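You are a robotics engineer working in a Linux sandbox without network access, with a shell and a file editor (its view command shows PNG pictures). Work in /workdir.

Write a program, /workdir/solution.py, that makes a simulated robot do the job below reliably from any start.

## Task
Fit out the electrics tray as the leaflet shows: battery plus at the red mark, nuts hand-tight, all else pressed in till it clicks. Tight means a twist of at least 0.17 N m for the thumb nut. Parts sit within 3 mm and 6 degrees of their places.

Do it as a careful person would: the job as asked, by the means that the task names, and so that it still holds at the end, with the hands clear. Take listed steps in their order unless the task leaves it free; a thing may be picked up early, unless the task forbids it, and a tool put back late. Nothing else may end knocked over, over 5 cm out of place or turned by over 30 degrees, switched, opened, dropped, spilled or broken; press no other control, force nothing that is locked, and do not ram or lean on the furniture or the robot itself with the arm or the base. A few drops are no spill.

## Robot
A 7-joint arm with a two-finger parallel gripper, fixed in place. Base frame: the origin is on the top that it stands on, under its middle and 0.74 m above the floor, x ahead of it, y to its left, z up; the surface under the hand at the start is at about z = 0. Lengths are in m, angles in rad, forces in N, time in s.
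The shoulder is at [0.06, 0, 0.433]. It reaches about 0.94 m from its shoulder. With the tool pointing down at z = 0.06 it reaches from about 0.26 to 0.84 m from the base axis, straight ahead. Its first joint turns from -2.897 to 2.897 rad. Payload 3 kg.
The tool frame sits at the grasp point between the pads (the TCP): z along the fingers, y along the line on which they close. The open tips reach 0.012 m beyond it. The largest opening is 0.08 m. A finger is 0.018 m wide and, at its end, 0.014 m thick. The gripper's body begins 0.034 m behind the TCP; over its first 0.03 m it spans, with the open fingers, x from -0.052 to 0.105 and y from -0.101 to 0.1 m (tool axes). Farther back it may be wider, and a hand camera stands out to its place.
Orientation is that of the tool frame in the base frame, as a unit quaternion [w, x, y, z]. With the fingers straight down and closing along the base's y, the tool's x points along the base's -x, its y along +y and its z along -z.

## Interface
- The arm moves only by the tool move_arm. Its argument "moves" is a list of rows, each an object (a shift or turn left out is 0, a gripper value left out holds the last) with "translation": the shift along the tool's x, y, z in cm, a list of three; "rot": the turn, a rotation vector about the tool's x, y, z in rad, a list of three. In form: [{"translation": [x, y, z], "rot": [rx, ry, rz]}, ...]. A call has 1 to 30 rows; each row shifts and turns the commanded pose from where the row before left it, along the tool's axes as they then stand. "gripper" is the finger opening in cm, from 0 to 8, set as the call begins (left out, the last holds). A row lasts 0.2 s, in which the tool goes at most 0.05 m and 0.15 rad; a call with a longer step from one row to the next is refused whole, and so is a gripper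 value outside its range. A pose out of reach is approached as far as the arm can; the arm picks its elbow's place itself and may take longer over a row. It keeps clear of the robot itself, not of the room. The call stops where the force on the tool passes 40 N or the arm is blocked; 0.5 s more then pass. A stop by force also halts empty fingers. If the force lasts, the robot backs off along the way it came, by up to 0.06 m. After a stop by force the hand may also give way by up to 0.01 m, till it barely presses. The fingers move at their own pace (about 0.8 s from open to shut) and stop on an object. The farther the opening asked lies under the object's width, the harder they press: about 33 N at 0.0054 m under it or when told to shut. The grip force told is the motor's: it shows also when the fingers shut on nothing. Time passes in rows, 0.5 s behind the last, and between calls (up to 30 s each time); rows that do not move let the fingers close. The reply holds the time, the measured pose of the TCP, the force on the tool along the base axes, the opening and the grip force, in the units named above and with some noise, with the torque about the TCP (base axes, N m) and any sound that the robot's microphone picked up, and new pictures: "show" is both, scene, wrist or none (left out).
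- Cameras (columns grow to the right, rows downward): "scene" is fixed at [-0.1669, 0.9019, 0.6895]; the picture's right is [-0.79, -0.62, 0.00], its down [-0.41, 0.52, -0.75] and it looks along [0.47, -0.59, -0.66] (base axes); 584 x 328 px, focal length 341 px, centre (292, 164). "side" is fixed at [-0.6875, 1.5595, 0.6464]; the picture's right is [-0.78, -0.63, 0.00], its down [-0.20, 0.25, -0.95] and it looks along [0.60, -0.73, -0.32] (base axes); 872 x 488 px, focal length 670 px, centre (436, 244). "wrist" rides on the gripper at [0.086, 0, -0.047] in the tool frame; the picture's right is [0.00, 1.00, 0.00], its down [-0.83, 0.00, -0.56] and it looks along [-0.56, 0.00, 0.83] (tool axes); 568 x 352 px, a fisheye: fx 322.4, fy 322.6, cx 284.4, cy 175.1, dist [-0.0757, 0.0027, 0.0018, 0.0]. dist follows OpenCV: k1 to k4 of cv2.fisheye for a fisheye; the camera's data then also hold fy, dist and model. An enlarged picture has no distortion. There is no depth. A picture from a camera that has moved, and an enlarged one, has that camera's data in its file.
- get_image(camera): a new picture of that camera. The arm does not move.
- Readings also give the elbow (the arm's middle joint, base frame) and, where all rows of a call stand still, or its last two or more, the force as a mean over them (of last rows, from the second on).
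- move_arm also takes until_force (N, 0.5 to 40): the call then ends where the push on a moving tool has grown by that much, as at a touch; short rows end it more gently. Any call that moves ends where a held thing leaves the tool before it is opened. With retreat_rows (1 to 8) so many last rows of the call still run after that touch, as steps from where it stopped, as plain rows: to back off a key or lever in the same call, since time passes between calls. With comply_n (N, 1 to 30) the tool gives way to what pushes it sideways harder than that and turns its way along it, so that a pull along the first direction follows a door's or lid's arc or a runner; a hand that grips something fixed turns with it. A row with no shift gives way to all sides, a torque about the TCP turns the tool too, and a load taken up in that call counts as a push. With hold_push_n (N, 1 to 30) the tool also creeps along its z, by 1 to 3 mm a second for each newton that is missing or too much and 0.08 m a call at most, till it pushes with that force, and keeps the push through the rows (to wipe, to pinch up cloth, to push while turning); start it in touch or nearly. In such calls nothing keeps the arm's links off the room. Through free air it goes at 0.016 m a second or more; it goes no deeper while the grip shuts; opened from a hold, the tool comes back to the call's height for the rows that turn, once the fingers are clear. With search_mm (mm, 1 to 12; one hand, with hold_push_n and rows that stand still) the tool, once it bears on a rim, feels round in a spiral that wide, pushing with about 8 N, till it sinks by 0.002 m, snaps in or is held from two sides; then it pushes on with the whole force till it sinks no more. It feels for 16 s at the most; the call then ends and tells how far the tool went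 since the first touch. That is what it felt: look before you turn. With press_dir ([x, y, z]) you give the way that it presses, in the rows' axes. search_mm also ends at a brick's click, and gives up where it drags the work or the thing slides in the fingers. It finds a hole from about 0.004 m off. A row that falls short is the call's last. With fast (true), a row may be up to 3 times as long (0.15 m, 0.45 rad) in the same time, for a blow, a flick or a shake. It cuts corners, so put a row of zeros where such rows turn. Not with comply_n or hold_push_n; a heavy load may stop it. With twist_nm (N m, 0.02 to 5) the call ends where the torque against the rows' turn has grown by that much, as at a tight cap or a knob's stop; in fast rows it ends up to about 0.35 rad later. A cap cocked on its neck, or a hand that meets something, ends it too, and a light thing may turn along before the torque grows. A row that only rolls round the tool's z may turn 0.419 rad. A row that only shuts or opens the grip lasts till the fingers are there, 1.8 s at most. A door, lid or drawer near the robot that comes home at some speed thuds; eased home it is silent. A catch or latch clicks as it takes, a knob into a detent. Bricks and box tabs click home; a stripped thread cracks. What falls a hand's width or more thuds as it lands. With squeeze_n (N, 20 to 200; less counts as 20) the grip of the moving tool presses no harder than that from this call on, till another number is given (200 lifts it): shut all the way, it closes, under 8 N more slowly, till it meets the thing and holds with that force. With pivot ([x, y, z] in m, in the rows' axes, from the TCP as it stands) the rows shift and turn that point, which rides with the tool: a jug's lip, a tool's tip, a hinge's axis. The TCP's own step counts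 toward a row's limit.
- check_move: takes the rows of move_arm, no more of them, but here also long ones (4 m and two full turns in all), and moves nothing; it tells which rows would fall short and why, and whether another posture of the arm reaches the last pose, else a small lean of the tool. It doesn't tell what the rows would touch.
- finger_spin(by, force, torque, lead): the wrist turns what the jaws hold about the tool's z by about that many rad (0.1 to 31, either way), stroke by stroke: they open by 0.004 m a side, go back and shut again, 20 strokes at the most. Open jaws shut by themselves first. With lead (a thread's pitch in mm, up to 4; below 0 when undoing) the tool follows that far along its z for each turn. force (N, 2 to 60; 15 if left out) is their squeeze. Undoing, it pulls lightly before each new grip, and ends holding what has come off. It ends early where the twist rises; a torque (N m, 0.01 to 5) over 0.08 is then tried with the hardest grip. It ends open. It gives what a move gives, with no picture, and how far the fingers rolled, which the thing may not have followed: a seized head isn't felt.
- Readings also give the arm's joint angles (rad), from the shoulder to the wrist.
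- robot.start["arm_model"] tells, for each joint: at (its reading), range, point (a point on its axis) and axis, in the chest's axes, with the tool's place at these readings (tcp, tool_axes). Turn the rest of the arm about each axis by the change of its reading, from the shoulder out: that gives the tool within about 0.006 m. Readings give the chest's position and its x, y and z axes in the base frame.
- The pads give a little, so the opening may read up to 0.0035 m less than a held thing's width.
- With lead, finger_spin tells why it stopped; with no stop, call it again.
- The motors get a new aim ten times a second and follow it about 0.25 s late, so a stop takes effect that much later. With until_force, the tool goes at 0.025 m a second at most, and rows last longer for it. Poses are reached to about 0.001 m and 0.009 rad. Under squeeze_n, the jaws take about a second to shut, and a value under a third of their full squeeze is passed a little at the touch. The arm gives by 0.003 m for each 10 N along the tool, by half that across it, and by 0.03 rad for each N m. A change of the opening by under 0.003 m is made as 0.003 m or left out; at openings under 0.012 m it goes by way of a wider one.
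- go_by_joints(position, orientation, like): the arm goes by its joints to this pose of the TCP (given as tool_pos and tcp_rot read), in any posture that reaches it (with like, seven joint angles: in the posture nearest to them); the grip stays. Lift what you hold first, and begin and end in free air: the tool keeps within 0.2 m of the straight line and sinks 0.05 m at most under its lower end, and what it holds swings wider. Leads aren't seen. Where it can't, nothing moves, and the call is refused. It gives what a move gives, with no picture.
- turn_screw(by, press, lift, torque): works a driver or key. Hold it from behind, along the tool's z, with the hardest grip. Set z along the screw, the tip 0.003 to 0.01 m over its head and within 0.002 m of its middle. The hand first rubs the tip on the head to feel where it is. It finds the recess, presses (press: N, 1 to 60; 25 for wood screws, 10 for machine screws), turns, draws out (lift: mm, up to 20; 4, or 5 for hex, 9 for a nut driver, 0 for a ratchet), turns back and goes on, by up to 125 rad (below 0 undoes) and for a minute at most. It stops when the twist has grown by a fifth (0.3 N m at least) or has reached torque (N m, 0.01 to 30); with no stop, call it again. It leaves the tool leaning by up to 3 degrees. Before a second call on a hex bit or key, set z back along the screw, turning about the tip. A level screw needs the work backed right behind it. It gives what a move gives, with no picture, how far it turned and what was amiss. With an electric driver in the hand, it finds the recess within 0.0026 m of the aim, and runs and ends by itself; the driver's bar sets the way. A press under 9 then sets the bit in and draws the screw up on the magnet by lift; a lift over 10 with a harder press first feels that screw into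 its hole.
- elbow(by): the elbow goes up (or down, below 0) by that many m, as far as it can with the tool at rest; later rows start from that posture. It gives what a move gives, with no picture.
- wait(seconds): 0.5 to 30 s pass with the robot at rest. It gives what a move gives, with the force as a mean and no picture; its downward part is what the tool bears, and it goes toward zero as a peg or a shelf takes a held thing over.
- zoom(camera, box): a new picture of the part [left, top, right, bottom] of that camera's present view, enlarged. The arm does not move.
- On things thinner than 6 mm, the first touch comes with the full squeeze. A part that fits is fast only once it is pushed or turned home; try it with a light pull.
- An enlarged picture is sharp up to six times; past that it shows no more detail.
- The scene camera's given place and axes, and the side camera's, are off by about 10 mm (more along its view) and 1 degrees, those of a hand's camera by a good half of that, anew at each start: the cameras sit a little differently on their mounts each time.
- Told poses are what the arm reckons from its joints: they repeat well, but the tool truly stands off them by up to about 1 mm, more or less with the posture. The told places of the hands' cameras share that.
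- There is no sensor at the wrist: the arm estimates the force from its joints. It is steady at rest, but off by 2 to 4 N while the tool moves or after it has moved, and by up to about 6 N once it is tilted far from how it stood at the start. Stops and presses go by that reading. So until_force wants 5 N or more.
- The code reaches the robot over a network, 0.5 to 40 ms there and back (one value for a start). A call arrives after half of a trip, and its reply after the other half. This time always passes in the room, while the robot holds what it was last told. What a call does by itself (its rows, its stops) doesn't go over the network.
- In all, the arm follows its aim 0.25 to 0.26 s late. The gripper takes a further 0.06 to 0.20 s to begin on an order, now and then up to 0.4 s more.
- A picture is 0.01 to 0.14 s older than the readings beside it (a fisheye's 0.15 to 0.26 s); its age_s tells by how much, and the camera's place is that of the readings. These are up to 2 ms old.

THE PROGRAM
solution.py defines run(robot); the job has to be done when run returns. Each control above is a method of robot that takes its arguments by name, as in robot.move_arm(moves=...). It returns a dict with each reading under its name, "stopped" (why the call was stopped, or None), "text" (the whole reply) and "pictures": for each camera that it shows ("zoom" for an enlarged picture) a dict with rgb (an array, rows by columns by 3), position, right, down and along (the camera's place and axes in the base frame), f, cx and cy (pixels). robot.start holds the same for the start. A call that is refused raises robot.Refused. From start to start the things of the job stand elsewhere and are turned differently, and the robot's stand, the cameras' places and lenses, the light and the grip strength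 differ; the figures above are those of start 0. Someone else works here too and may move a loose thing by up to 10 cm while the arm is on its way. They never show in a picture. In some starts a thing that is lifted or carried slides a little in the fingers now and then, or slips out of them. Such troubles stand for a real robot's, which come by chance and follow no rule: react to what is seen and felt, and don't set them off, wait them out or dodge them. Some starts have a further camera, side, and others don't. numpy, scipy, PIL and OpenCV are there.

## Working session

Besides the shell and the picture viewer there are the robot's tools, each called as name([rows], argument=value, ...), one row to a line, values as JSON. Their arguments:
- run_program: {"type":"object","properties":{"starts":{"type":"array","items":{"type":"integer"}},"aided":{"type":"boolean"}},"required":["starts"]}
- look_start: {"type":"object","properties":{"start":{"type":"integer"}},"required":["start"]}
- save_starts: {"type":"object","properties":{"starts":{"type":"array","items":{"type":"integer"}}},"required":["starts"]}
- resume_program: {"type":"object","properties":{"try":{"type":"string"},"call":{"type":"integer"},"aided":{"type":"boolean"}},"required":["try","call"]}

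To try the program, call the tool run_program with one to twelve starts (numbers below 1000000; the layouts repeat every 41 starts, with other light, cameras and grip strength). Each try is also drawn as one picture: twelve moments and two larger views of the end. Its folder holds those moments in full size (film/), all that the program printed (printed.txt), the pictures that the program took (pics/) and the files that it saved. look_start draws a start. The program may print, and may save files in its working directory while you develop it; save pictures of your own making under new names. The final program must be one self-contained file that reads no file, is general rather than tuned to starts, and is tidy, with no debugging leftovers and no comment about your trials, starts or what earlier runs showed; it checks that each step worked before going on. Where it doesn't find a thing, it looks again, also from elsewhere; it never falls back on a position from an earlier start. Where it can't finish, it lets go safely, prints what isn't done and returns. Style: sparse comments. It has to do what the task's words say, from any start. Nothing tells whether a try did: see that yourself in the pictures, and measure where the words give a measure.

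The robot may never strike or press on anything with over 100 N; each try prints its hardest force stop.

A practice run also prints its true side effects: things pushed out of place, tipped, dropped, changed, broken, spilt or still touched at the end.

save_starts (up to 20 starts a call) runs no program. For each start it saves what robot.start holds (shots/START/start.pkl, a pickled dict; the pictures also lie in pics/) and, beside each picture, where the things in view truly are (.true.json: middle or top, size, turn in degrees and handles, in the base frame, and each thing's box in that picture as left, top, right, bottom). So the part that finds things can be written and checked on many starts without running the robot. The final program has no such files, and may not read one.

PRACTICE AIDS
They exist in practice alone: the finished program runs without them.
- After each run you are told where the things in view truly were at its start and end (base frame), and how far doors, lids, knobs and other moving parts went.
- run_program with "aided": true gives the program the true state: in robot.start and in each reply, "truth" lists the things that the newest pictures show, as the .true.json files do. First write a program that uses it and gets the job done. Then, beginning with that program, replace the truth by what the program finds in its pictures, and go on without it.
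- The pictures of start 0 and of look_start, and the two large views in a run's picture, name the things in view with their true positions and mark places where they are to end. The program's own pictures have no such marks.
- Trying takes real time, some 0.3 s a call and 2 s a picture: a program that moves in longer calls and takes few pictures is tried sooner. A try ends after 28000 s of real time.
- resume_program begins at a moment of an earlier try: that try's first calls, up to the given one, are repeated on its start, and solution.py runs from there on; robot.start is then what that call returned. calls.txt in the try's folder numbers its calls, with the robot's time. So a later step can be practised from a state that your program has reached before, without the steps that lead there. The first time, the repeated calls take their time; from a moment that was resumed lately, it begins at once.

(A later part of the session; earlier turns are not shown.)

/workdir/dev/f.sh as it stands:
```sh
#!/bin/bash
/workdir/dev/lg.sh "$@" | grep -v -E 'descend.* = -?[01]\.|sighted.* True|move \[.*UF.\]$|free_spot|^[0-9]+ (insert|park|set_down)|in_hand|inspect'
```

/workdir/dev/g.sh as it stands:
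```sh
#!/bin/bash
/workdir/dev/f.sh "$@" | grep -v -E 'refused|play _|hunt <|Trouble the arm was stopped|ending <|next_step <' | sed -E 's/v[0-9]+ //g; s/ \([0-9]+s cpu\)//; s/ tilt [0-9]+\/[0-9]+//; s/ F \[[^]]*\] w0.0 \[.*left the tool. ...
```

```bash
cd /workdir; cat src/62_planner.py
```

```text
class Seat:
    """A place that takes a part from above. The part is clear of it while its foot is over entry."""

    def __init__(self, kind, x, y, foot, entry):
        self.kind, self.T, self.entry = kind, pose((x, y, foot)), entry
        self.clicks = kind not in (BATTERY, BAR, NUT)
        self.part, self.clicked, self.tries, self.doubts = None, False, 0, 0

    def poses(self, G):
        """For each grip, the poses in which to let go of the part, and their costs."""
        ends = self.T @ pose(R=rot(2, around(24 if self.kind.round else self.kind.fold)))
        tilt = np.arccos(np.clip(-G[:, 2, 2], -1, 1))
        cost = np.where(tilt < 0.8, 4.5 * tilt + 3 * tilt ** 2, np.inf)
        if self.kind is NUT:
            cost = np.where(tilt < 0.1, cost + norm(G[:, :2, 3]), np.inf)
        return np.broadcast_to(ends, (len(G),) + ends.shape), np.outer(cost, np.ones(len(ends)))

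    def miss(self, T):
        """How far a part at T is from sitting here: sideways, upwards and by turn."""
        d = T[:3, 3] - self.T[:3, 3]
        turns = [angle_between(T[:3, 2], UP)]
        if not self.kind.round:
            turns = [norm(spin_of(rot(2, yaw) @ T[:3, :3])) for yaw in around(self.kind.fold)]
        return norm(d[:2]), d[2], min(turns)

    def takes(self, T):
        """Whether a part at T has entered far enough to be pressed home."""
        aside, _, turn = self.miss(T)
        return aside < 3.5 and T[2, 3] < self.entry - 1 and turn < (0.3 if self.clicks else 0.08)

    def has(self, T):
        aside, above, turn = self.miss(T)
        return aside < 2.5 and above < 2 and turn < 0.12


class Slot(Seat):
    """An empty holder, or a gap between sockets, that keeps a fuse upright while the hand takes a new grip."""

    def poses(self, G):
        yaw, lean, past = grid((0, PI), steps(0.2, 0.1), (0, 3.5)).T
        ends = pose(self.T[:3, 3] + 7 * UP, rot(2, yaw) @ rot(1, lean)) @ pose(-7 * UP)
        P = ends @ G[:, None]
        tips = P[..., 2, 3] + TIP * P[..., 2, 2] - abs(P[..., 2, :2]) @ (9, 24)
        lift = np.maximum(self.entry + 1.2 - past - tips, 0.8)
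        tilt = np.arccos(np.clip(-P[..., 2, 2], -1, 1))
        cost = 0.12 * np.maximum(lift - 2, 0) ** 2 + 15 * lean ** 2 + tilt + 3 * (abs(G[:, None, 1, 1]) < 0.9)
        return shifted(ends, lift[..., None] * UP), np.where((lift < 7) & (tilt < 1.1), cost, np.inf)


class Lever(Seat):
    """Where the blades of a fuse get behind another that lies in a pocket."""

    def __init__(self, kind, trapped):
        T, self.wall = max(levers(trapped.kind, trapped.T), key=lambda item: item[0])[1:]
        super().__init__(kind, 0, 0, 0, T[2, 3] + 15)
        self.T, self.trapped = T, trapped

    def poses(self, G):
        ends, cost = super().poses(G)
        return ends, np.where(abs(G[:, None, 0, 1]) > 0.9, cost, np.inf)

    def arc(self):
        """The way of the blades' tips as they tip the fuse up against the wall."""
        angles = np.linspace(0, 1.5, 8)
        return np.outer(self.wall - 17.5 * np.cos(angles), self.T[:3, 0]) + np.outer(17.5 * np.sin(angles), UP)


def levers(kind, lying):
    """The places behind a fuse that lies in a pocket: how good each is, its pose, and how far ahead the wall is."""
    if kind not in FUSES.values() or lying is None or abs(lying[2, 0]) < 0.6:
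        return []
    middle, found = carry(lying, [9.5 * UP])[0], []
    for x, y, w, d, floor in POCKETS:
        centre, half = np.array([x, y, floor + 0.9]), np.array([w, d or w, 22]) / 2 - 3
        if (abs(middle - centre) < half).all():
            for R in rot(2, around(4) if d else np.arctan2(lying[1, 1], lying[0, 1]) + around(2)):
                wall, side = half @ abs(R[:, :2]) if d else (np.sqrt(half[0] ** 2 - 90), 10.5)
                aside = np.clip((middle - centre) @ R[:, 1], 10.5 - side, side - 10.5)
                back = np.arange(2, 17, 0.25)
                T = pose(centre + aside * R[:, 1] - np.outer(back, R[:, 0]), R)
                gaps = clearance(FUSE_BOXES, T, NESTS + kind.boxes.at(lying)).min(1).clip(None, 1.8)
                i = gaps.argmax()
                hand = T[i] @ pose(26 * UP, tool(around(2) + PI / 2))
                blocked = clearance(HAND, hand, FITTINGS).min(1).max() < 2
                found.append((gaps[i] + 4 * abs(R[:, 0] @ lying[:3, 1]) - 3 * blocked, T[i], back[i] + wall))
    return found


class Part:
    """T is None while the part is lost or held. A sure part can be reached for without a closer look."""

    def __init__(self, kind):
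        self.kind, self.T, self.G, self.seat = kind, None, None, None
        self.sure = False
        self.last = None
        self.moves = self.parks = self.setbacks = 0
        self.mirages = Boxes()

    @property
    def trapped(self):
        return bool(levers(self.kind, self.T))

    def remoteness(self, seat):
        if self.T is None:
            return np.inf
        return norm(self.T[:3, 3] - seat.T[:3, 3]) + 300 * self.setbacks - 900 * (self.moves > 0 or seat.takes(self.T))


class Plan:
    """A pinch (the tool at P, coming from the direction way) and the pose that the part ends in; or a push."""

    def __init__(self, cost=np.inf, **details):
        self.cost, self.goal, self.push, self.path = cost, None, None, None
        self.__dict__.update(details)


def cheaper(*plans):
    return min(plans, key=lambda plan: plan.cost)


def rest_poses(kind, G):
    """For each grip, the ways to set the part on a floor, and how far each is from ready to be fitted.

    The last three ways are to let go of it just over the floor, so that it topples."""
    ups = np.r_[EYE, -EYE] * np.ones((len(G), 1, 1))
    fuse = kind in FUSES.values()
    left = np.tile((6, 9, 11, 6, 9, np.inf) if fuse else (4, 4, 0, 4, 4, 11.0), (len(G), 1))
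    if kind.round:
        ups[:, 0] = unit(np.cross(G[:, :3, 1], UP) + 1e-6 * G[:, :3, 0] * (1, 1, 0))
        ups[:, 3] = -ups[:, 0]
        left[:, [1, 4]] = np.inf
    axis = np.cross(ups, UP) + 1e-9 * EYE[0]
    R = spin((unit(axis) * angle_between(ups, UP)[..., None]).reshape(-1, 3)).reshape(len(G), -1, 3, 3)
    T = pose(R=np.concatenate([R, tool(0, steps(0.6, 0.6)) @ inv(G)[:, None, :3, :3]], 1))
    T = shifted(T, -kind.middle(T) * (1, 1, 0) - kind.lowest(T)[..., None] * UP)
    P = T[:, 6:] @ G[:, None]
    fall = np.maximum(abs(P[..., 2, :3]) @ (9, 0, TIP) + 0.6 - P[..., 2, 3], 0)
    T[:, 6:, 2, 3] += fall
    return T, np.c_[left, np.where(abs(T[:, 6:, 2, 0]) > 0.55, 8 + 0.2 * fall, 14) if fuse else 12 + 0.1 * fall]


def fingertips(point):
    """Poses and openings in which the end of one finger, or of both, bears on a point; and how unsure each is."""
    spots = [(0, x, y, 0) for x in (0, 6, -6, 11, -11) for y in (0, 4, -4, 10, -10, 16, -16)]
    spots += [(tilt, x, y, 0) for tilt in steps(0.9, 0.3) if tilt for x in steps(4.5, 4.5) for y in steps(10, 2.5)]
    spots += [(0, x, side * y, 28) for x in steps(4, 4) for y in (18, 21, 24) for side in (-1, 1)]
    yaw, tilt, x, y, width = np.array([(yaw, *spot) for yaw in around(24) for spot in spots]).T
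    R = tool(yaw, tilt)
    contact = np.c_[x - 9 * np.sign(R[:, 2, 0].round(3)), y, np.full(len(x), TIP)]
    cost = abs(tilt) + (x / np.where(tilt, 4, 10)) ** 2 + np.where(width, 0.8 + (abs(y) - 21) ** 2 / 40, (y / 15) ** 2)
    return pose(point - (R @ contact[..., None])[..., 0], R), width, cost


class Slides:
    """The shifts and turns along the floor that a fingertip can give a part, as cells of a lattice, and their costs."""

    def __init__(self, part, obstacles, strain):
        kind, T = part.kind, part.T
        middle, corners = kind.middle(T), carry(T, kind.corners)
        self.part, self.strain = part, strain
        self.lay_out(middle, 1.68 * (kind.radius < 18))
        self.ends = self.motions @ T
        gaps = clearance(kind.boxes, shifted(self.ends, 1.5 * UP), obstacles + GROUND, 1).min(1)
        self.rough = np.maximum(1 - gaps + min(gaps[self.start], 0), 0)
        self.rough[(self.rough > 2) | (ground_level(kind.middle(self.ends)) < ground_level(middle))] = np.inf
        self.cells = np.nonzero(self.spread(self.rough, [self.start], [0])[0] < np.inf)[0]
        flat = level_with(kind, T)[1] < 0.12
        tall = np.ptp(corners[:, 2]) > np.delete(np.ptp(kind.corners, axis=0), abs(T[2, :3]).argmax()).min()
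        self.try_fingertips(np.r_[middle[:2], corners[:, 2].max()] if flat else corners[corners[:, 2].argmax()], obstacles)
        self.costs += STEP + 1 + 3 * (tall or not flat)

    def lay_out(self, middle, turn):
        line = np.cumsum((2, 2, 2, 3, 3, 3, 4, 4, 5, 5, 6, 6, 7, 7, 8, 8, 8, 8))
        line = np.r_[-line[::-1], 0, line]
        cells = grid(line, line, steps(turn, 0.28))
        i = np.arange(len(cells)).reshape(len(line), len(line), -1)
        pairs = ((i[:-1], i[1:]), (i[:, :-1], i[:, 1:]), (i[..., :-1], i[..., 1:]),
                 (i[:-1, :-1], i[1:, 1:]), (i[1:, :-1], i[:-1, 1:]))
        self.a, self.b = (np.concatenate([side.ravel() for side in sides]) for sides in zip(*pairs))
        self.effort = norm((cells[self.a] - cells[self.b]) / (80, 80, 3))
        self.motions = pose(middle + cells * (1, 1, 0), rot(2, cells[:, 2])) @ pose(-middle)
        self.start = len(cells) // 2

    def spread(self, rough, sources, costs):
        """The least cost of getting from a source to each cell, and the cell before it on that way."""
        count = len(rough)
        effort = np.r_[self.effort * (1 + rough[self.a] + rough[self.b]), np.add(costs, 1e-6)]
        a, b, keep = np.r_[self.a, sources], np.r_[self.b, [count] * len(sources)], effort < np.inf
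        least, before = dijkstra(csr_matrix((effort[keep], (a[keep], b[keep])), (count + 1,) * 2), False, count, True)
        return least[:-1], before

    def try_fingertips(self, point, obstacles):
        P, width, unsure = fingertips(point)
        ways = np.where(P[:, 2, 2, None] > -0.9, -P[:, :3, 2], UP)
        unsure = unsure + passage(P, width, ways, obstacles, spare=0)
        self.costs, self.choice, self.tips = np.full(len(self.ends), np.inf), np.zeros(len(self.ends), int), []
        for _ in range(8):
            i, cost = cheapest(unsure, [lambda i: self.strain(P[i], ways[i])], 14)
            if i is None or (len(self.tips) > 1 and (self.costs[self.cells] < cost + 3).mean() > 0.5):
                break
            tight = np.full(len(self.ends), np.inf)
            tight[self.cells] = passage(self.motions[self.cells] @ P[i], width[i], UP, obstacles, length=0, spare=0)
            costs, before = self.spread(tight + self.rough, [self.start], [cost])
            self.choice[costs < self.costs], self.costs = len(self.tips), np.minimum(self.costs, costs)
            self.tips.append((P[i], ways[i], width[i], before))
            unsure[(abs(P - P[i])[:, :3] < (0.3, 0.3, 0.25, 5)).all((1, 2))] = np.inf
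            unsure += 0.6 * (abs(P[:, :3, 1] @ P[i, :3, 1]) > 0.97)

    def some(self, count, limit=np.inf):
        """An even sample of the cells, of those under a cost if one is given."""
        return np.random.default_rng(0).permutation(self.cells[self.costs[self.cells] <= limit])[:count]

    def plan(self, cell):
        (P, way, width, before), cells = self.tips[self.choice[cell]], [cell]
        while cells[0] != self.start:
            cells.insert(0, before[cells[0]])
        path = self.motions[cells] @ P
        return Plan(self.costs[cell] + max(self.strain(path[-1]) - 1, 0), part=self.part, P=P, way=way, width=width, path=path)


class Planner(Station):
    """Works out the next step for a part. Its goal is the seat, a slot, or a floor (None)."""

    def __init__(self, robot):
        super().__init__(robot)
        self.parts = []
        self.strains, self.slots = {}, {}
        self.failed = np.zeros((0, 4, 4))

    def boxes(self, *without):
        return sum([p.kind.boxes.at(p.T) for p in self.parts if p.T is not None and p not in without], Boxes())

    def obstacles(self):
        return self.fixed + self.loose + self.boxes()

    def around(self, *without):
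        return self.furniture + self.boxes(*without)

    def shun(self, P):
        self.failed = np.r_[self.failed, P[None]]

    def strain(self, P, way=UP):
        """The cost of a pose of the tool: for the arm's posture, and for being like one that has failed."""
        key = (*np.round(P[:3, 3] / 20), *np.round(P[:3, 1:3].ravel() * 14), *np.round(way * 3))
        if key not in self.strains:
            self.strains[key] = self.posture(P, [shifted(P, way * HOVER)], self.fixed)[1]
        unlike = (self.failed - P)[:, :3] / (0.5, 0.5, 0.5, 8)
        return self.strains[key] + 4 * np.exp(-(unlike ** 2).sum((1, 2))).sum()

    def good_slots(self, part, seat):
        """The best free slots for a fuse, each with the cost of going on from there to the seat."""
        if (part, seat) not in self.slots:
            found, tilts = [], np.tile(steps(0.6, 0.6), 2)
            for slot in (Slot(part.kind, *place) for place in SLOTS):
                if self.boxes().distance(slot.T[:3, 3] + 10 * UP).min(initial=99) > 6:
                    P = pose(slot.T[:3, 3] + 25 * UP, tool(around(2).repeat(3), tilts))
                    entering = min(passage(P, 19, UP, self.around(part)) + [self.strain(T) for T in P] + 4 * (tilts == 0))
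                    onward = self.pinch(part, slot.T, seat, limit=12, goals=[seat]).cost if entering < 9 else np.inf
                    loose = slot.T[2, 3] == PLATE_TOP
                    onward += 2.5 * (loose and isinstance(seat, Lever)) * (1 + 3 * part.parks)
                    found.append((entering + onward + 0.7 * loose, slot, onward))
            found.sort(key=lambda item: item[0])
            found = [(slot, onward) for cost, slot, onward in found if cost < np.inf]
            self.slots[part, seat] = found[:3] + [item for item in found[3:] if item[0].entry != found[0][0].entry][:1]
        return self.slots[part, seat]

    def goals(self, part, seat):
        """The goals that lead towards the seat, and what is left to do after each."""
        slots = self.good_slots(part, seat) if seat and part.kind in FUSES.values() else []
        least = min([onward for _, onward in slots], default=0)
        slots = {slot: STEP + onward - least + part.parks for slot, onward in slots}
        return {**({seat: 3 - max(least, 3)} if seat else {}), **slots, None: 0}

    def goal_costs(self, part, goal, G, without=()):
        """The part's end poses for each grip; their first costs; and the slower costs of room and of the arm's strain."""
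        if goal:
            obstacles, length = self.around(part, *without), goal.entry + 12 - goal.T[2, 3]
            return (*goal.poses(G), lambda P, width: passage(P, width, UP, obstacles, length=length), self.strain)
        ends, left = rest_poses(part.kind, G)
        tilt = np.arccos(np.clip(-(ends[..., 2, :3] * G[:, None, :3, 2]).sum(-1), -1, 1))
        prior = np.where(tilt < 1.06, STEP + left + np.minimum(left, STEP) * 0.5 * part.moves + 0.4 * tilt ** 2, np.inf)
        return ends, prior, lambda P, width: passage(shifted(P, UP * 0.4), width, UP, Boxes(), FLOOR, 0), lambda P: 0.3

    def choose(self, part, grips, goal, left, limit, without):
        """The best pairing of a grip with one of the part's poses at the goal."""
        ends, prior, room, strain = self.goal_costs(part, goal, grips.G, without)
        count = prior.shape[1]

        def tools(index):
            i, j = np.divmod(index, count)
            return ends[i, j] @ grips.G[i], grips.width[i]

        extras = [lambda index: grips.access(index // count), lambda index: room(*tools(index)),
                  lambda index: self.strain(grips.P[index // count], grips.ways[index // count]) + strain(tools(index)[0])]
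        best, cost = cheapest((prior + left + grips.cost[:, None]).ravel(), extras, limit)
        if best is None:
            return Plan()
        i, j = divmod(best, count)
        return Plan(cost, part=part, P=grips.P[i], G=grips.G[i], width=grips.width[i], way=grips.ways[i],
                    flush=grips.flush[i], end=ends[i, j], goal=goal)

    def pinch(self, part, T, seat, without=(), limit=25.0, skew=True, goals=None):
        """The best way to take the part from T towards the seat, or out of the way if there is no seat."""
        goals = dict.fromkeys(goals, 0) if goals else self.goals(part, seat)
        rebate = STEP + 1 if part.kind in FUSES.values() and T[2, 2] < 0.6 else 0
        best, limit = Plan(), limit + rebate
        for skewed in (False, True)[:1 + skew]:
            if best.cost < STEP + 5 + rebate:
                break
            grips = Grips(part.kind, T, self.around(part, *without), skewed)
            for goal, left in goals.items():
                if len(grips.G) and (not skewed or not goal or goal.kind is COVER):
                    most = min(limit, best.cost, 12 + rebate if goal else np.inf)
                    best = cheaper(best, self.choose(part, grips, goal, left, most, without))
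        best.cost -= rebate
        return best

    def ending(self, part, width, seat):
        """Where to take the part that is held."""
        best = Plan()
        for goal, left in self.goals(part, seat).items():
            ends, prior, room, strain = self.goal_costs(part, goal, part.G[None])
            P = ends[0] @ part.G
            prior = prior[0] + left + (0.1 * norm(P[:, :3, 0] - self.arm.T[:3, 0]) if goal else STEP)
            i, cost = cheapest(prior, [lambda i: room(P[i], width), lambda i: strain(P[i])], best.cost)
            if i is not None:
                best = Plan(cost, end=ends[0, i], goal=goal)
        return best

    def free_spots(self, part, end, start, seat):
        """Places on a floor with room for the part, apart from each other, and their costs."""
        spots = floor_of((-440, 460, -260, 200), 20).reshape(-1, 3)
        size = norm(carry(end, part.kind.corners)[:, :2]).max()
        edge = rot(2, around(8))[:, :, 0] * (size + 10)
        flat = (ground_level(spots[:, None] + edge) == spots[:, 2:]).all(1)
        room = self.around(part).distance(spots + UP * 8).min(1) - size
        reach = norm(spots[:, :2] - self.arm.base[:2, 3])
        way = norm(spots - start) + (norm(spots - seat.T[:3, 3]) if seat else 0)
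        cost = 20 / np.clip(room, 1, 70) + ((reach - 510) / 150) ** 2 + way / 500 + 0.5 * (spots[:, 2] == PLATE_TOP)
        cost[~flat | (room < 12)] = np.inf
        if not seat:
            cost += 3 * (spots[:, 2] == PLATE_TOP) + 3 * (norm(spots - start) < 110)
        found = []
        while len(found) < 14 and cost.min() < np.inf:
            found.append((spots[cost.argmin()], cost.min()))
            cost[norm(spots - found[-1][0]) < 55] = np.inf
        return found

    def free_spot(self, part, end, width, start, seat):
        """Where to set down the part, which end gives on a floor, so that the next step is easy."""
        end = shifted(end, -UP * clearance(fingers(width, width + 6) + HAND, end @ part.G, FLOOR, 0).min())
        spots = self.free_spots(part, end, start, seat)
        T = np.reshape([pose(spot, rot(2, around(16))) @ end for spot, _ in spots], (-1, 4, 4))
        cost = np.repeat([c for _, c in spots], 16) + passage(shifted(T @ part.G, UP * 0.4), width, UP, self.around(part), spare=3)
        cost += [self.strain(P) if c < np.inf else 0 for P, c in zip(T @ part.G, cost)]
        if not np.isfinite(cost).any():
            raise Trouble('there is no free spot for the ' + part.kind.name)
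        best, least = T[cost.argmin()], np.inf
        for looked in range(16 if seat else 0):
            i = cost.argmin()
            if cost[i] + max(1.5, 0.7 * looked) >= least or cost[i] == np.inf:
                break
            total = cost[i] + self.pinch(part, T[i], seat, limit=min(least - cost[i], 25), skew=False).cost
            best, least = (T[i], total) if total < least else (best, least)
            cost[i] = np.inf
            cost += 0.5 * (abs(T - T[i])[:, :3, :3].max((1, 2)) < 0.5) + 0.2 * (norm(T[:, :3, 3] - T[i, :3, 3]) < 40)
        return best

    def shove(self, part, seat, without=(), limit=25.0):
        """The best push with shut fingers that brings the part to where it can be pinched."""
        kind, T = part.kind, part.T
        obstacles, corners = self.around(part, *without), carry(T, kind.corners)
        low, middle = corners[:, 2].min(), kind.middle(T)
        level = T[:3, abs(T[2, :3]).argmin()]
        heights = np.unique(np.minimum((1, 6, 11, 17), np.ptp(corners[:, 2]) - 3.5))
        best = Plan(limit)
        for heading in np.arctan2(level[1], level[0]) + around(4 if kind.radius > 40 else 8):
            d = rot(2, heading)[:, 0]
            far = np.arange(0, 100, 2.0)
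            gaps = clearance(kind.boxes, shifted(T, np.outer(far, d) + UP), obstacles + GROUND).min(1)
            free = (gaps > min(gaps[0], 0.9) - 0.5) & (ground_level(middle + np.outer(far + 12, d)) >= low - 2)
            longest = far[np.cumprod(free).sum() - 1]
            yaw, tilt, height = grid(around(4), steps(0.98, 0.07), heights).T
            R = tool(heading + yaw, tilt)
            P = pose(middle * (1, 1, 0) + np.outer(low + height + abs(R[:, 2]) @ (9, 14, TIP), UP), R)
            P = shifted(P, -R[:, :, 2] * (1, 1, 0) * TIP - d * (middle @ d - (corners @ d).min() + 40))
            for _ in range(5):
                P = shifted(P, np.outer(clearance(fingers(0, 0), P, kind.boxes.at(T), 40).min(1) - 2.5, d))
            ways = np.where(abs(tilt[:, None]) > 0.1, -R[:, :, 2], UP)
            ease, tight = STEP + 2 + 2 * abs(tilt) + 0.05 * height, passage(P, 0, ways, obstacles, spare=0)
            done = 0
            for length in sorted({min(v, longest) for v in (12, 22, 34, 48, 66, 90)} - {0, 2, 4}):
                for part_way in np.arange(length + 2.5, done, -8):
                    k = ease + tight < best.cost
                    tight[k] = np.maximum(tight[k], passage(shifted(P[k], d * part_way), 0, UP, obstacles, length=0, spare=0))
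                done = length
                i, total = cheapest(ease + tight, [lambda i: self.strain(P[i], ways[i])], best.cost - 1)
                if i is None:
                    break
                total += length / 40
                total += self.pinch(part, shifted(T, d * length), seat, without, best.cost - total).cost
                if total < best.cost:
                    best = Plan(total, part=part, P=P[i], way=ways[i], push=d * (length + 2.5))
        return best if best.cost < limit else Plan()

    def cramp(self, part, poses, obstacles):
        """A rough measure of how hard it is to pinch the part at each of the poses."""
        grips, middles = Grips(part.kind, part.T, Boxes(), False), part.kind.middle(poses)
        costs = grips.cost + grips.access(np.arange(len(grips.G)))
        order = np.argsort(costs)
        order = order[np.sort(np.unique(np.round(3 * grips.G[order, :3, 1:3]), axis=0, return_index=True)[1])]
        least = np.full(len(poses), 16.0)
        for i in order[:48]:
            k = np.nonzero(least > costs[i] + 0.5)[0]
            P = poses[k] @ grips.G[i]
            least[k] = np.minimum(least[k], grips.cost[i] + passage(P, grips.width[i], -P[:, :3, 2], obstacles))
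        reach = norm(middles[:, :2] - self.arm.base[:2, 3])
        return (least + 60 / np.clip(obstacles.distance(middles).min(1) - part.kind.core.min(), 12, 70)
                + 400 / np.clip(self.scenery.distance(middles + 50 * UP).min(1), 10, 150)
                + np.maximum(abs(reach - 520) - 180, 0) / 20)

    def drag(self, part, seat, without=(), limit=25.0):
        """The best slide to where the part can be pinched, or at least towards such a place."""
        obstacles, best = self.around(part, *without), Plan(limit)
        slides = Slides(part, obstacles, self.strain)
        if slides.costs.min() < limit:
            cells = np.unique(np.r_[slides.some(900), slides.some(600, limit), slides.start])
            left = 8 * slides.spread(slides.rough / 4, cells, self.cramp(part, slides.ends[cells], obstacles) / 8)[0]
            rank = 0.6 * slides.costs + left
            rank[slides.start] = np.inf
            for _ in range(4):
                k = rank.argmin()
                move = slides.plan(k) if rank[k] < np.inf else Plan()
                if move.cost < best.cost:
                    onward = self.pinch(part, slides.ends[k], seat, without, min(best.cost - move.cost, 15), skew=False).cost
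                    move.cost += min(onward, 17 + rank[k] / 10 if left[k] < left[slides.start] - 0.3 else np.inf)
                    best = cheaper(best, move)
                rank[(abs(slides.ends - slides.ends[k])[:, :3] < (0.5, 0.5, 0.5, 15)).all((1, 2))] = np.inf
        return best if best.cost < limit else Plan()

    def make_way(self, part):
        """A slide that leaves more room for a lever behind a fuse in a pocket, if it needs that."""
        def merit(T):
            return max((found[0] for found in levers(part.kind, T)), default=-np.inf)

        if merit(part.T) > 4.9:
            return None
        slides = Slides(part, self.around(part), self.strain)
        cells = slides.some(400, 20)
        gains = np.array([merit(T) for T in slides.ends[cells]]) - merit(part.T)
        if gains.max(initial=0) < 0.5:
            return None
        return slides.plan(cells[np.where(gains > 0.5, slides.costs[cells] - 4 * gains, np.inf).argmin()])

    def next_step(self, part, seat, depth=0):
        """What to do next to get the part to the seat or out of the way: this may be to move another part."""
        best = self.pinch(part, part.T, seat)
        if best.cost < 10 + 2 * part.moves:
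            return best
        if depth < 2:
            best = cheaper(best, self.drag(part, seat, limit=min(best.cost, 38)))
        if depth == 0 and best.cost > 16:
            best = cheaper(best, self.shove(part, seat, limit=min(best.cost, 25)))
        sites = [part.kind.middle(part.T)] + ([seat.T[:3, 3]] if seat else [])
        near = [(p.kind.boxes.at(p.T).distance(np.array(sites)).min(), p) for p in self.parts
                if p is not part and p.T is not None and not p.seat]
        near = [p for gap, p in sorted(near, key=lambda item: item[0]) if gap < 130][:5]
        for without in [[p] for p in near] + [near[:n] for n in range(2, len(near) + 1)]:
            limit = min(best.cost, 40) - (STEP + 2) * len(without)
            if depth > 1 or limit < 2 or (len(without) > 1 and best.cost < 20):
                break
            freed = self.pinch(part, part.T, seat, without, limit)
            if depth == 0 and min(best.cost, freed.cost) > 20 and (len(without) == len(near) or without[0] in near[:2]):
                freed = self.shove(part, seat, without, limit)
            if freed.cost < np.inf:
                plan = self.next_step(without[0], None, depth + 1)
                plan.cost += freed.cost + (STEP + 2) * (len(without) - 1) - 2
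                best = cheaper(best, plan)
        return best

    def clearing(self, part):
        """The last resort: to take away the nearest thing, even one that is plugged in."""
        plugs = FUSES.values() if part.kind in FUSES.values() else (RELAY, FLASHER, REGULATOR, IGNITION)
        gaps = {p: p.kind.boxes.at(p.T).distance(carry(part.T, part.kind.corners)).min() for p in self.parts
                if p is not part and p.T is not None and (not p.seat or p.kind in plugs)}
        for other in sorted(gaps, key=gaps.get):
            plan = self.pinch(other, other.T, None) if gaps[other] < 70 else Plan()
            if plan.cost < np.inf:
                return plan
        return Plan()


SLOTS = ([(x + 10, y, PLATE_TOP, top) for x, y, _, _, top in FUSE_SOCKETS[:-1]]
         + [(x, y, BOARD_TOP, top) for x, y, _, _, top in HOLDERS[:6]])


def leaflet():
    """The seats, step by step."""
    def plugs(kinds, sockets):
        return [Seat(kind, x, y, PLATE_TOP, top) for kind, (x, y, *_, top) in zip(kinds, sockets)]

    return [plugs([FUSES[amps] for amps in (5, 10, 15, 10, 20, 30)], FUSE_SOCKETS)[::-1],
            [Seat(COVER, -58, -48, PLATE_TOP, 44)],
            plugs((RELAY, RELAY, FLASHER), SOCKETS[6:8] + [ROUND_SOCKET]),
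            plugs((REGULATOR, IGNITION), SOCKETS[8:]),
            [Seat(BATTERY, -45, 58, PLATE_TOP, 49)],
            [Seat(BAR, -45, 67, 110, STUD_TOP)],
            [Seat(NUT, x, y, 120, STUD_TOP) for x, y in STUDS],
            [Seat(RED_CAP, -85, 49, 111, 119), Seat(BLACK_CAP, -5, 49, 111, 119)]]
```

```bash
cd /workdir; cat runs/046_start108/printed.txt | cut -c1-200; head -40 runs/046_start108/log.txt | cut -c1-160; dev/g.sh 046_start108 0 330 | head -120
```

```text
SEGMENT 3
Setback: the fingers missed the 15 A fuse
Setback: the fingers missed the 5 A fuse
Stopped: a step could not be finished
Not done: 15 A fuse, fuse cover, relay, relay, flasher, regulator, ignition unit, battery, bar, thumb nut, thumb nut, red cap, black cap, the nuts are not tight
robot 2597 s, real 2580 s, cpu 364 s, calls 1739
   0    0 SEGMENT 3
  61   58 seek battery Find([-337.1  129.7   56.1] z[-0.0, -0.0, 1.0] 0.85 R)  2s
  61   58 seek fuse cover Find([255.6 -72.2  20.3] z[0.0, 0.0, 1.0] 0.88 R)  1s
  61   58 seek ignition unit Find([ -7.2 189.   11.3] z[1.0, -0.03, -0.0] 0.87 R)  1s
  61   58 seek flasher Find([320.   49.9  29.9] z[-0.0, -0.0, 1.0] 0.87 R)  1s
  61   58 seek regulator Find([344.2 120.   27.9] z[0.0, -0.0, 1.0] 0.85 R)  8s
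  61   58 seek relay Find([ 72.7 180.5  11.9] z[1.0, -0.06, 0.0] 0.85 R)  0s
  61   58 seek relay Find([255.   49.9  27.5] z[-0.0, -0.0, 1.0] 0.73 R)  4s
  61   58 seek bar Find([-326.7   50.    20.3] z[-0.14, 0.02, 0.99] 0.90 free)  2s
  61   58 seek thumb nut Find([-374.   -47.6   12.6] z[-1.0, -0.01, -0.0] 0.86 R)  1s
  61   58 seek thumb nut Find([-225.   -15.    15.8] z[-0.0, 0.0, 1.0] 0.80 R)  2s
  61   58 seek red cap Find([-424.8  -43.8    8.4] z[0.0, -0.0, 1.0] 0.88 R)  0s
  61   58 seek black cap Find([-241.4  -75.9   16.6] z[0.0, 0.0, 1.0] 0.78 R)  1s
  61   58 seek 30 A fuse Find([321.1 212.2   2.2] z[0.39, -0.92, -0.0] 0.75 R)  2s
  61   58 seek 15 A fuse Find([-67.5 -79.1  29.1] z[-0.02, 0.98, -0.18] 0.66 free)  26s
  61   58 seek 10 A fuse Find([180.  -10.1  18.4] z[0.0, 0.0, 1.0] 0.90 R)  1s
  61   58 seek 10 A fuse Find([242.2 -10.   18.7] z[-0.0, 0.0, 1.0] 0.78 R)  1s
  61   58 seek 20 A fuse Find([288.1   7.2  11.4] z[0.08, 1.0, -0.0] 0.82 R)  1s
  61   58 seek 5 A fuse Find([370.3  44.9   6.3] z[-0.43, 0.87, 0.25] 0.89 free)  1s
  61   58 ###### [30 A fuse -8]
  61   58 next_step <30 A fuse [321.1 212.2   2.2]> [30 A fuse -8] = Plan(5.8 30 A fuse P=[322.5 209.   14. ]/y-247,t0 floor w19 ) 
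  61   58 pick Plan(5.8 30 A fuse P=[322.5 209.   14. ]/y-247,t0 floor w19 )
  65   94  view 12 (568, 568) drift [-0.  -0.1 -0.3] tool [322.6 209.2  53.9]/y-247,t0
  65   94  sighted 30 A fuse True Find([321.4 211.8   2.2] z[0.39, -0.92, -0.0] 0.68 R) ERR[ 17.4 221.7 -15.8] tilt 90/0  moved 0.5
  68   98  descend [322.8 208.6  14. ]/y-247,t0 [0. 0. 1.] 4.00 = 0.55 
  71  102 = True 
  71  102 set_down [13.   0.   2.5]/y0,t90 [30 A fuse -8]
  71  102  free_spot <30 A fuse None> [13.   0.   2.5]/y0,t90 19.00 [322.9 208.3  49. ] [30 A fuse -8] = [-120.  -147.     2.5]/y-269,t90 
  75  108  view 13 (568, 568) drift [0.  0.1 0.1] tool [-120.2 -159.7   35.3]/y89,t0
  75  108  in_hand 1.39 shift [-0.9 -1.1  0.9] turn [ 0.3 -0.6 -0.1] w17.7 ERR[-423.2 -145.6    4.1] tilt 90/0
  78  112  . move [-121.5 -160.6   15.3] F [ 1.  -0.4 -1. ] w17.7 ['stopped in row 5: UF']
  79  113  release [-120.5 -147.     2.5]/y-269,t90 True
  81  115 next_step <30 A fuse [-120.5 -156.5    2.5]> [30 A fuse -8] = Plan(3.3 30 A fuse P=[-120.5 -167.8   15.5]/y-89,t45 Slot-98^3 w19 ) 
  81  115 pick Plan(3.3 30 A fuse P=[-120.5 -167.8   15.5]/y-89,t45 Slot-98^3 w19 )
  86  121  view 14 (568, 568) drift [0. 0. 0.] tool [-120.4 -167.4   56.3]/y-90,t45
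  86  121  sighted 30 A fuse True Find([-120.9 -156.7    2.5] z[-0.0, -1.0, -0.0] 0.73 R) ERR[-425.  -146.8  -15.5] tilt 90/0  moved 0.5
  92  127  descend [-120.9 -168.    15.5]/y-90,t45 [0. 0. 1.] 5.30 = -0.35 
  95  131 = True 
  95  131 park [-99.4 -48.   28.2]/y-180,t168 [30 A fuse -98]
  99  137  view 15 (568, 568) drift [ 0.1  0.  -0.1] tool [-107.2  -47.7   71. ]/y0,t-32
0 SEGMENT 3
61 ###### [30 A fuse -8]
61 next (5.8 30 A fuse P=[322.5 209 14]/y-247,t0 floor w19 )
81 next (3.3 30 A fuse P=[-120.5 -167.8 15.5]/y-89,t45 Slot-98^3 w19 )
112 locate ([-97.4 -47.8 33.7] z0.43,-0.0,0.9 0.64 R) ERR[-401.5 -37.9 15.7]
115 locate ([-97.4 -47.9 33.7] z0.43,0.0,0.9 0.66 R) ERR[-401.5 -38 15.7]
115 next (1.9 30 A fuse P=[-95.9 -47.9 52]/y0,t25 Seat-8^0 w19 )
138 drive = -0.47
149 drive = -0.59
159 drive = -0.48
164 sighted False ([-9.3 -47.9 34.5] 0.47 R) ERR[-313.4 -38 16.5] moved 0.8
171 locate ([-7.8 -47.9 34.1] 0.65 R) ERR[-311.8 -38 16.1]
174 locate ([-7.8 -48 34.1] 0.64 R) ERR[-311.8 -38.1 16.1]
174 press <30 A fuse [-7.8 -48 34.1]> [30 A fuse -8]
185 next (0.9 30 A fuse P=[-13.1 -48.1 51.8]/y-179,t0 Seat-8^0 w19 )
206 drive = -1.04
216 drive = -0.60
227 drive = -0.57
232 press <30 A fuse [-8.4 -47.6 34.5]> [30 A fuse -8]
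243 next (0.7 30 A fuse P=[-7.4 -47.7 51.8]/y-180,t0 Seat-8^0 w19 )
262 drive = -0.37
270 drive = -0.66
281 drive = -0.78
286 press <30 A fuse [-8.4 -47.6 34.5]> [30 A fuse -8]
297 ###### [20 A fuse -28]
297 next (6.8 20 A fuse P=[289.1 18.4 22.1]/y-94,t0 floor w19 )
321 next (3.2 20 A fuse P=[-105.4 -214.4 15.5]/y-224,t45 Slot-98^3 w19 )
```

```bash
cd /workdir/dev; export OMP_NUM_THREADS=1 OPENBLAS_NUM_THREADS=1; cat sv.py | head -60; OV=0 SZ=330 COLS=4 python3 sv.py 046_start108 12:321,212,2,25 14:-120,-156,2,25 $(for i in 0 1 2 3 4 5 6 7 8 9 10 11; do echo $i:321,212,2,40; done) 2>&1 | tail -3
```

```text
# sv.py run ids... : contact sheet of spy views with overlays
from dims import *
KINDS={k.name:k for k in STOCK}
def spy(run):
    D=pickle.load(open(glob.glob('/workdir/runs/%s/spy.pkl'%run)[0],'rb')); return D
def getview(D,i):
    d,m=D['views'][i]; v=unpack(d); v.blockers=Boxes(*d['blockers']); v.meta=m; return v
if __name__=='__main__':
    D=spy(sys.argv[1]); ims=[]; size=int(os.environ.get('SZ',480)); ov=int(os.environ.get('OV',1))
    for a in sys.argv[2:]:
        i,*rest=a.split(':'); v=getview(D,int(i)); m=v.meta; shapes=[]
        if m.get('find'): shapes.append((KINDS[m['find'][0]].shape,m['find'][1]))
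        if 'G2' in m: shapes.append((KINDS[m['held'][0]].shape,m['tool']@inv(m['G2'])))
        if ov>1: shapes.append((BENCH,np.eye(4)))
        if not ov: shapes=[]
        if rest:
            r=list(map(float,rest[0].split(',')))
            c=np.array(r[:3]) if len(r)>1 else carry(shapes[0][1],[(0,0,9)])[0] if shapes else m['tool'][:3,3]
            img=crop(v,c,r[-1],size,shapes)
        else:
            k=size/max(v.rgb.shape[:2]); img=cv2.resize(v.rgb,None,fx=k,fy=k,interpolation=cv2.INTER_AREA)
            for s,T in shapes: draw(img,v,s,T,k=k)
            img=np.pad(img,((0,size-img.shape[0]),(0,size-img.shape[1]),(0,0)))
        cv2.putText(img,a,(5,18),0,0.6,(255,255,0),2); ims.append(img)
    n=int(os.environ.get('COLS',3)); ims+= [ims[0]*0]*(-len(ims)%n)
    save('a',np.vstack([np.hstack(ims[i:i+n]) for i in range(0,len(ims),n)]))
```

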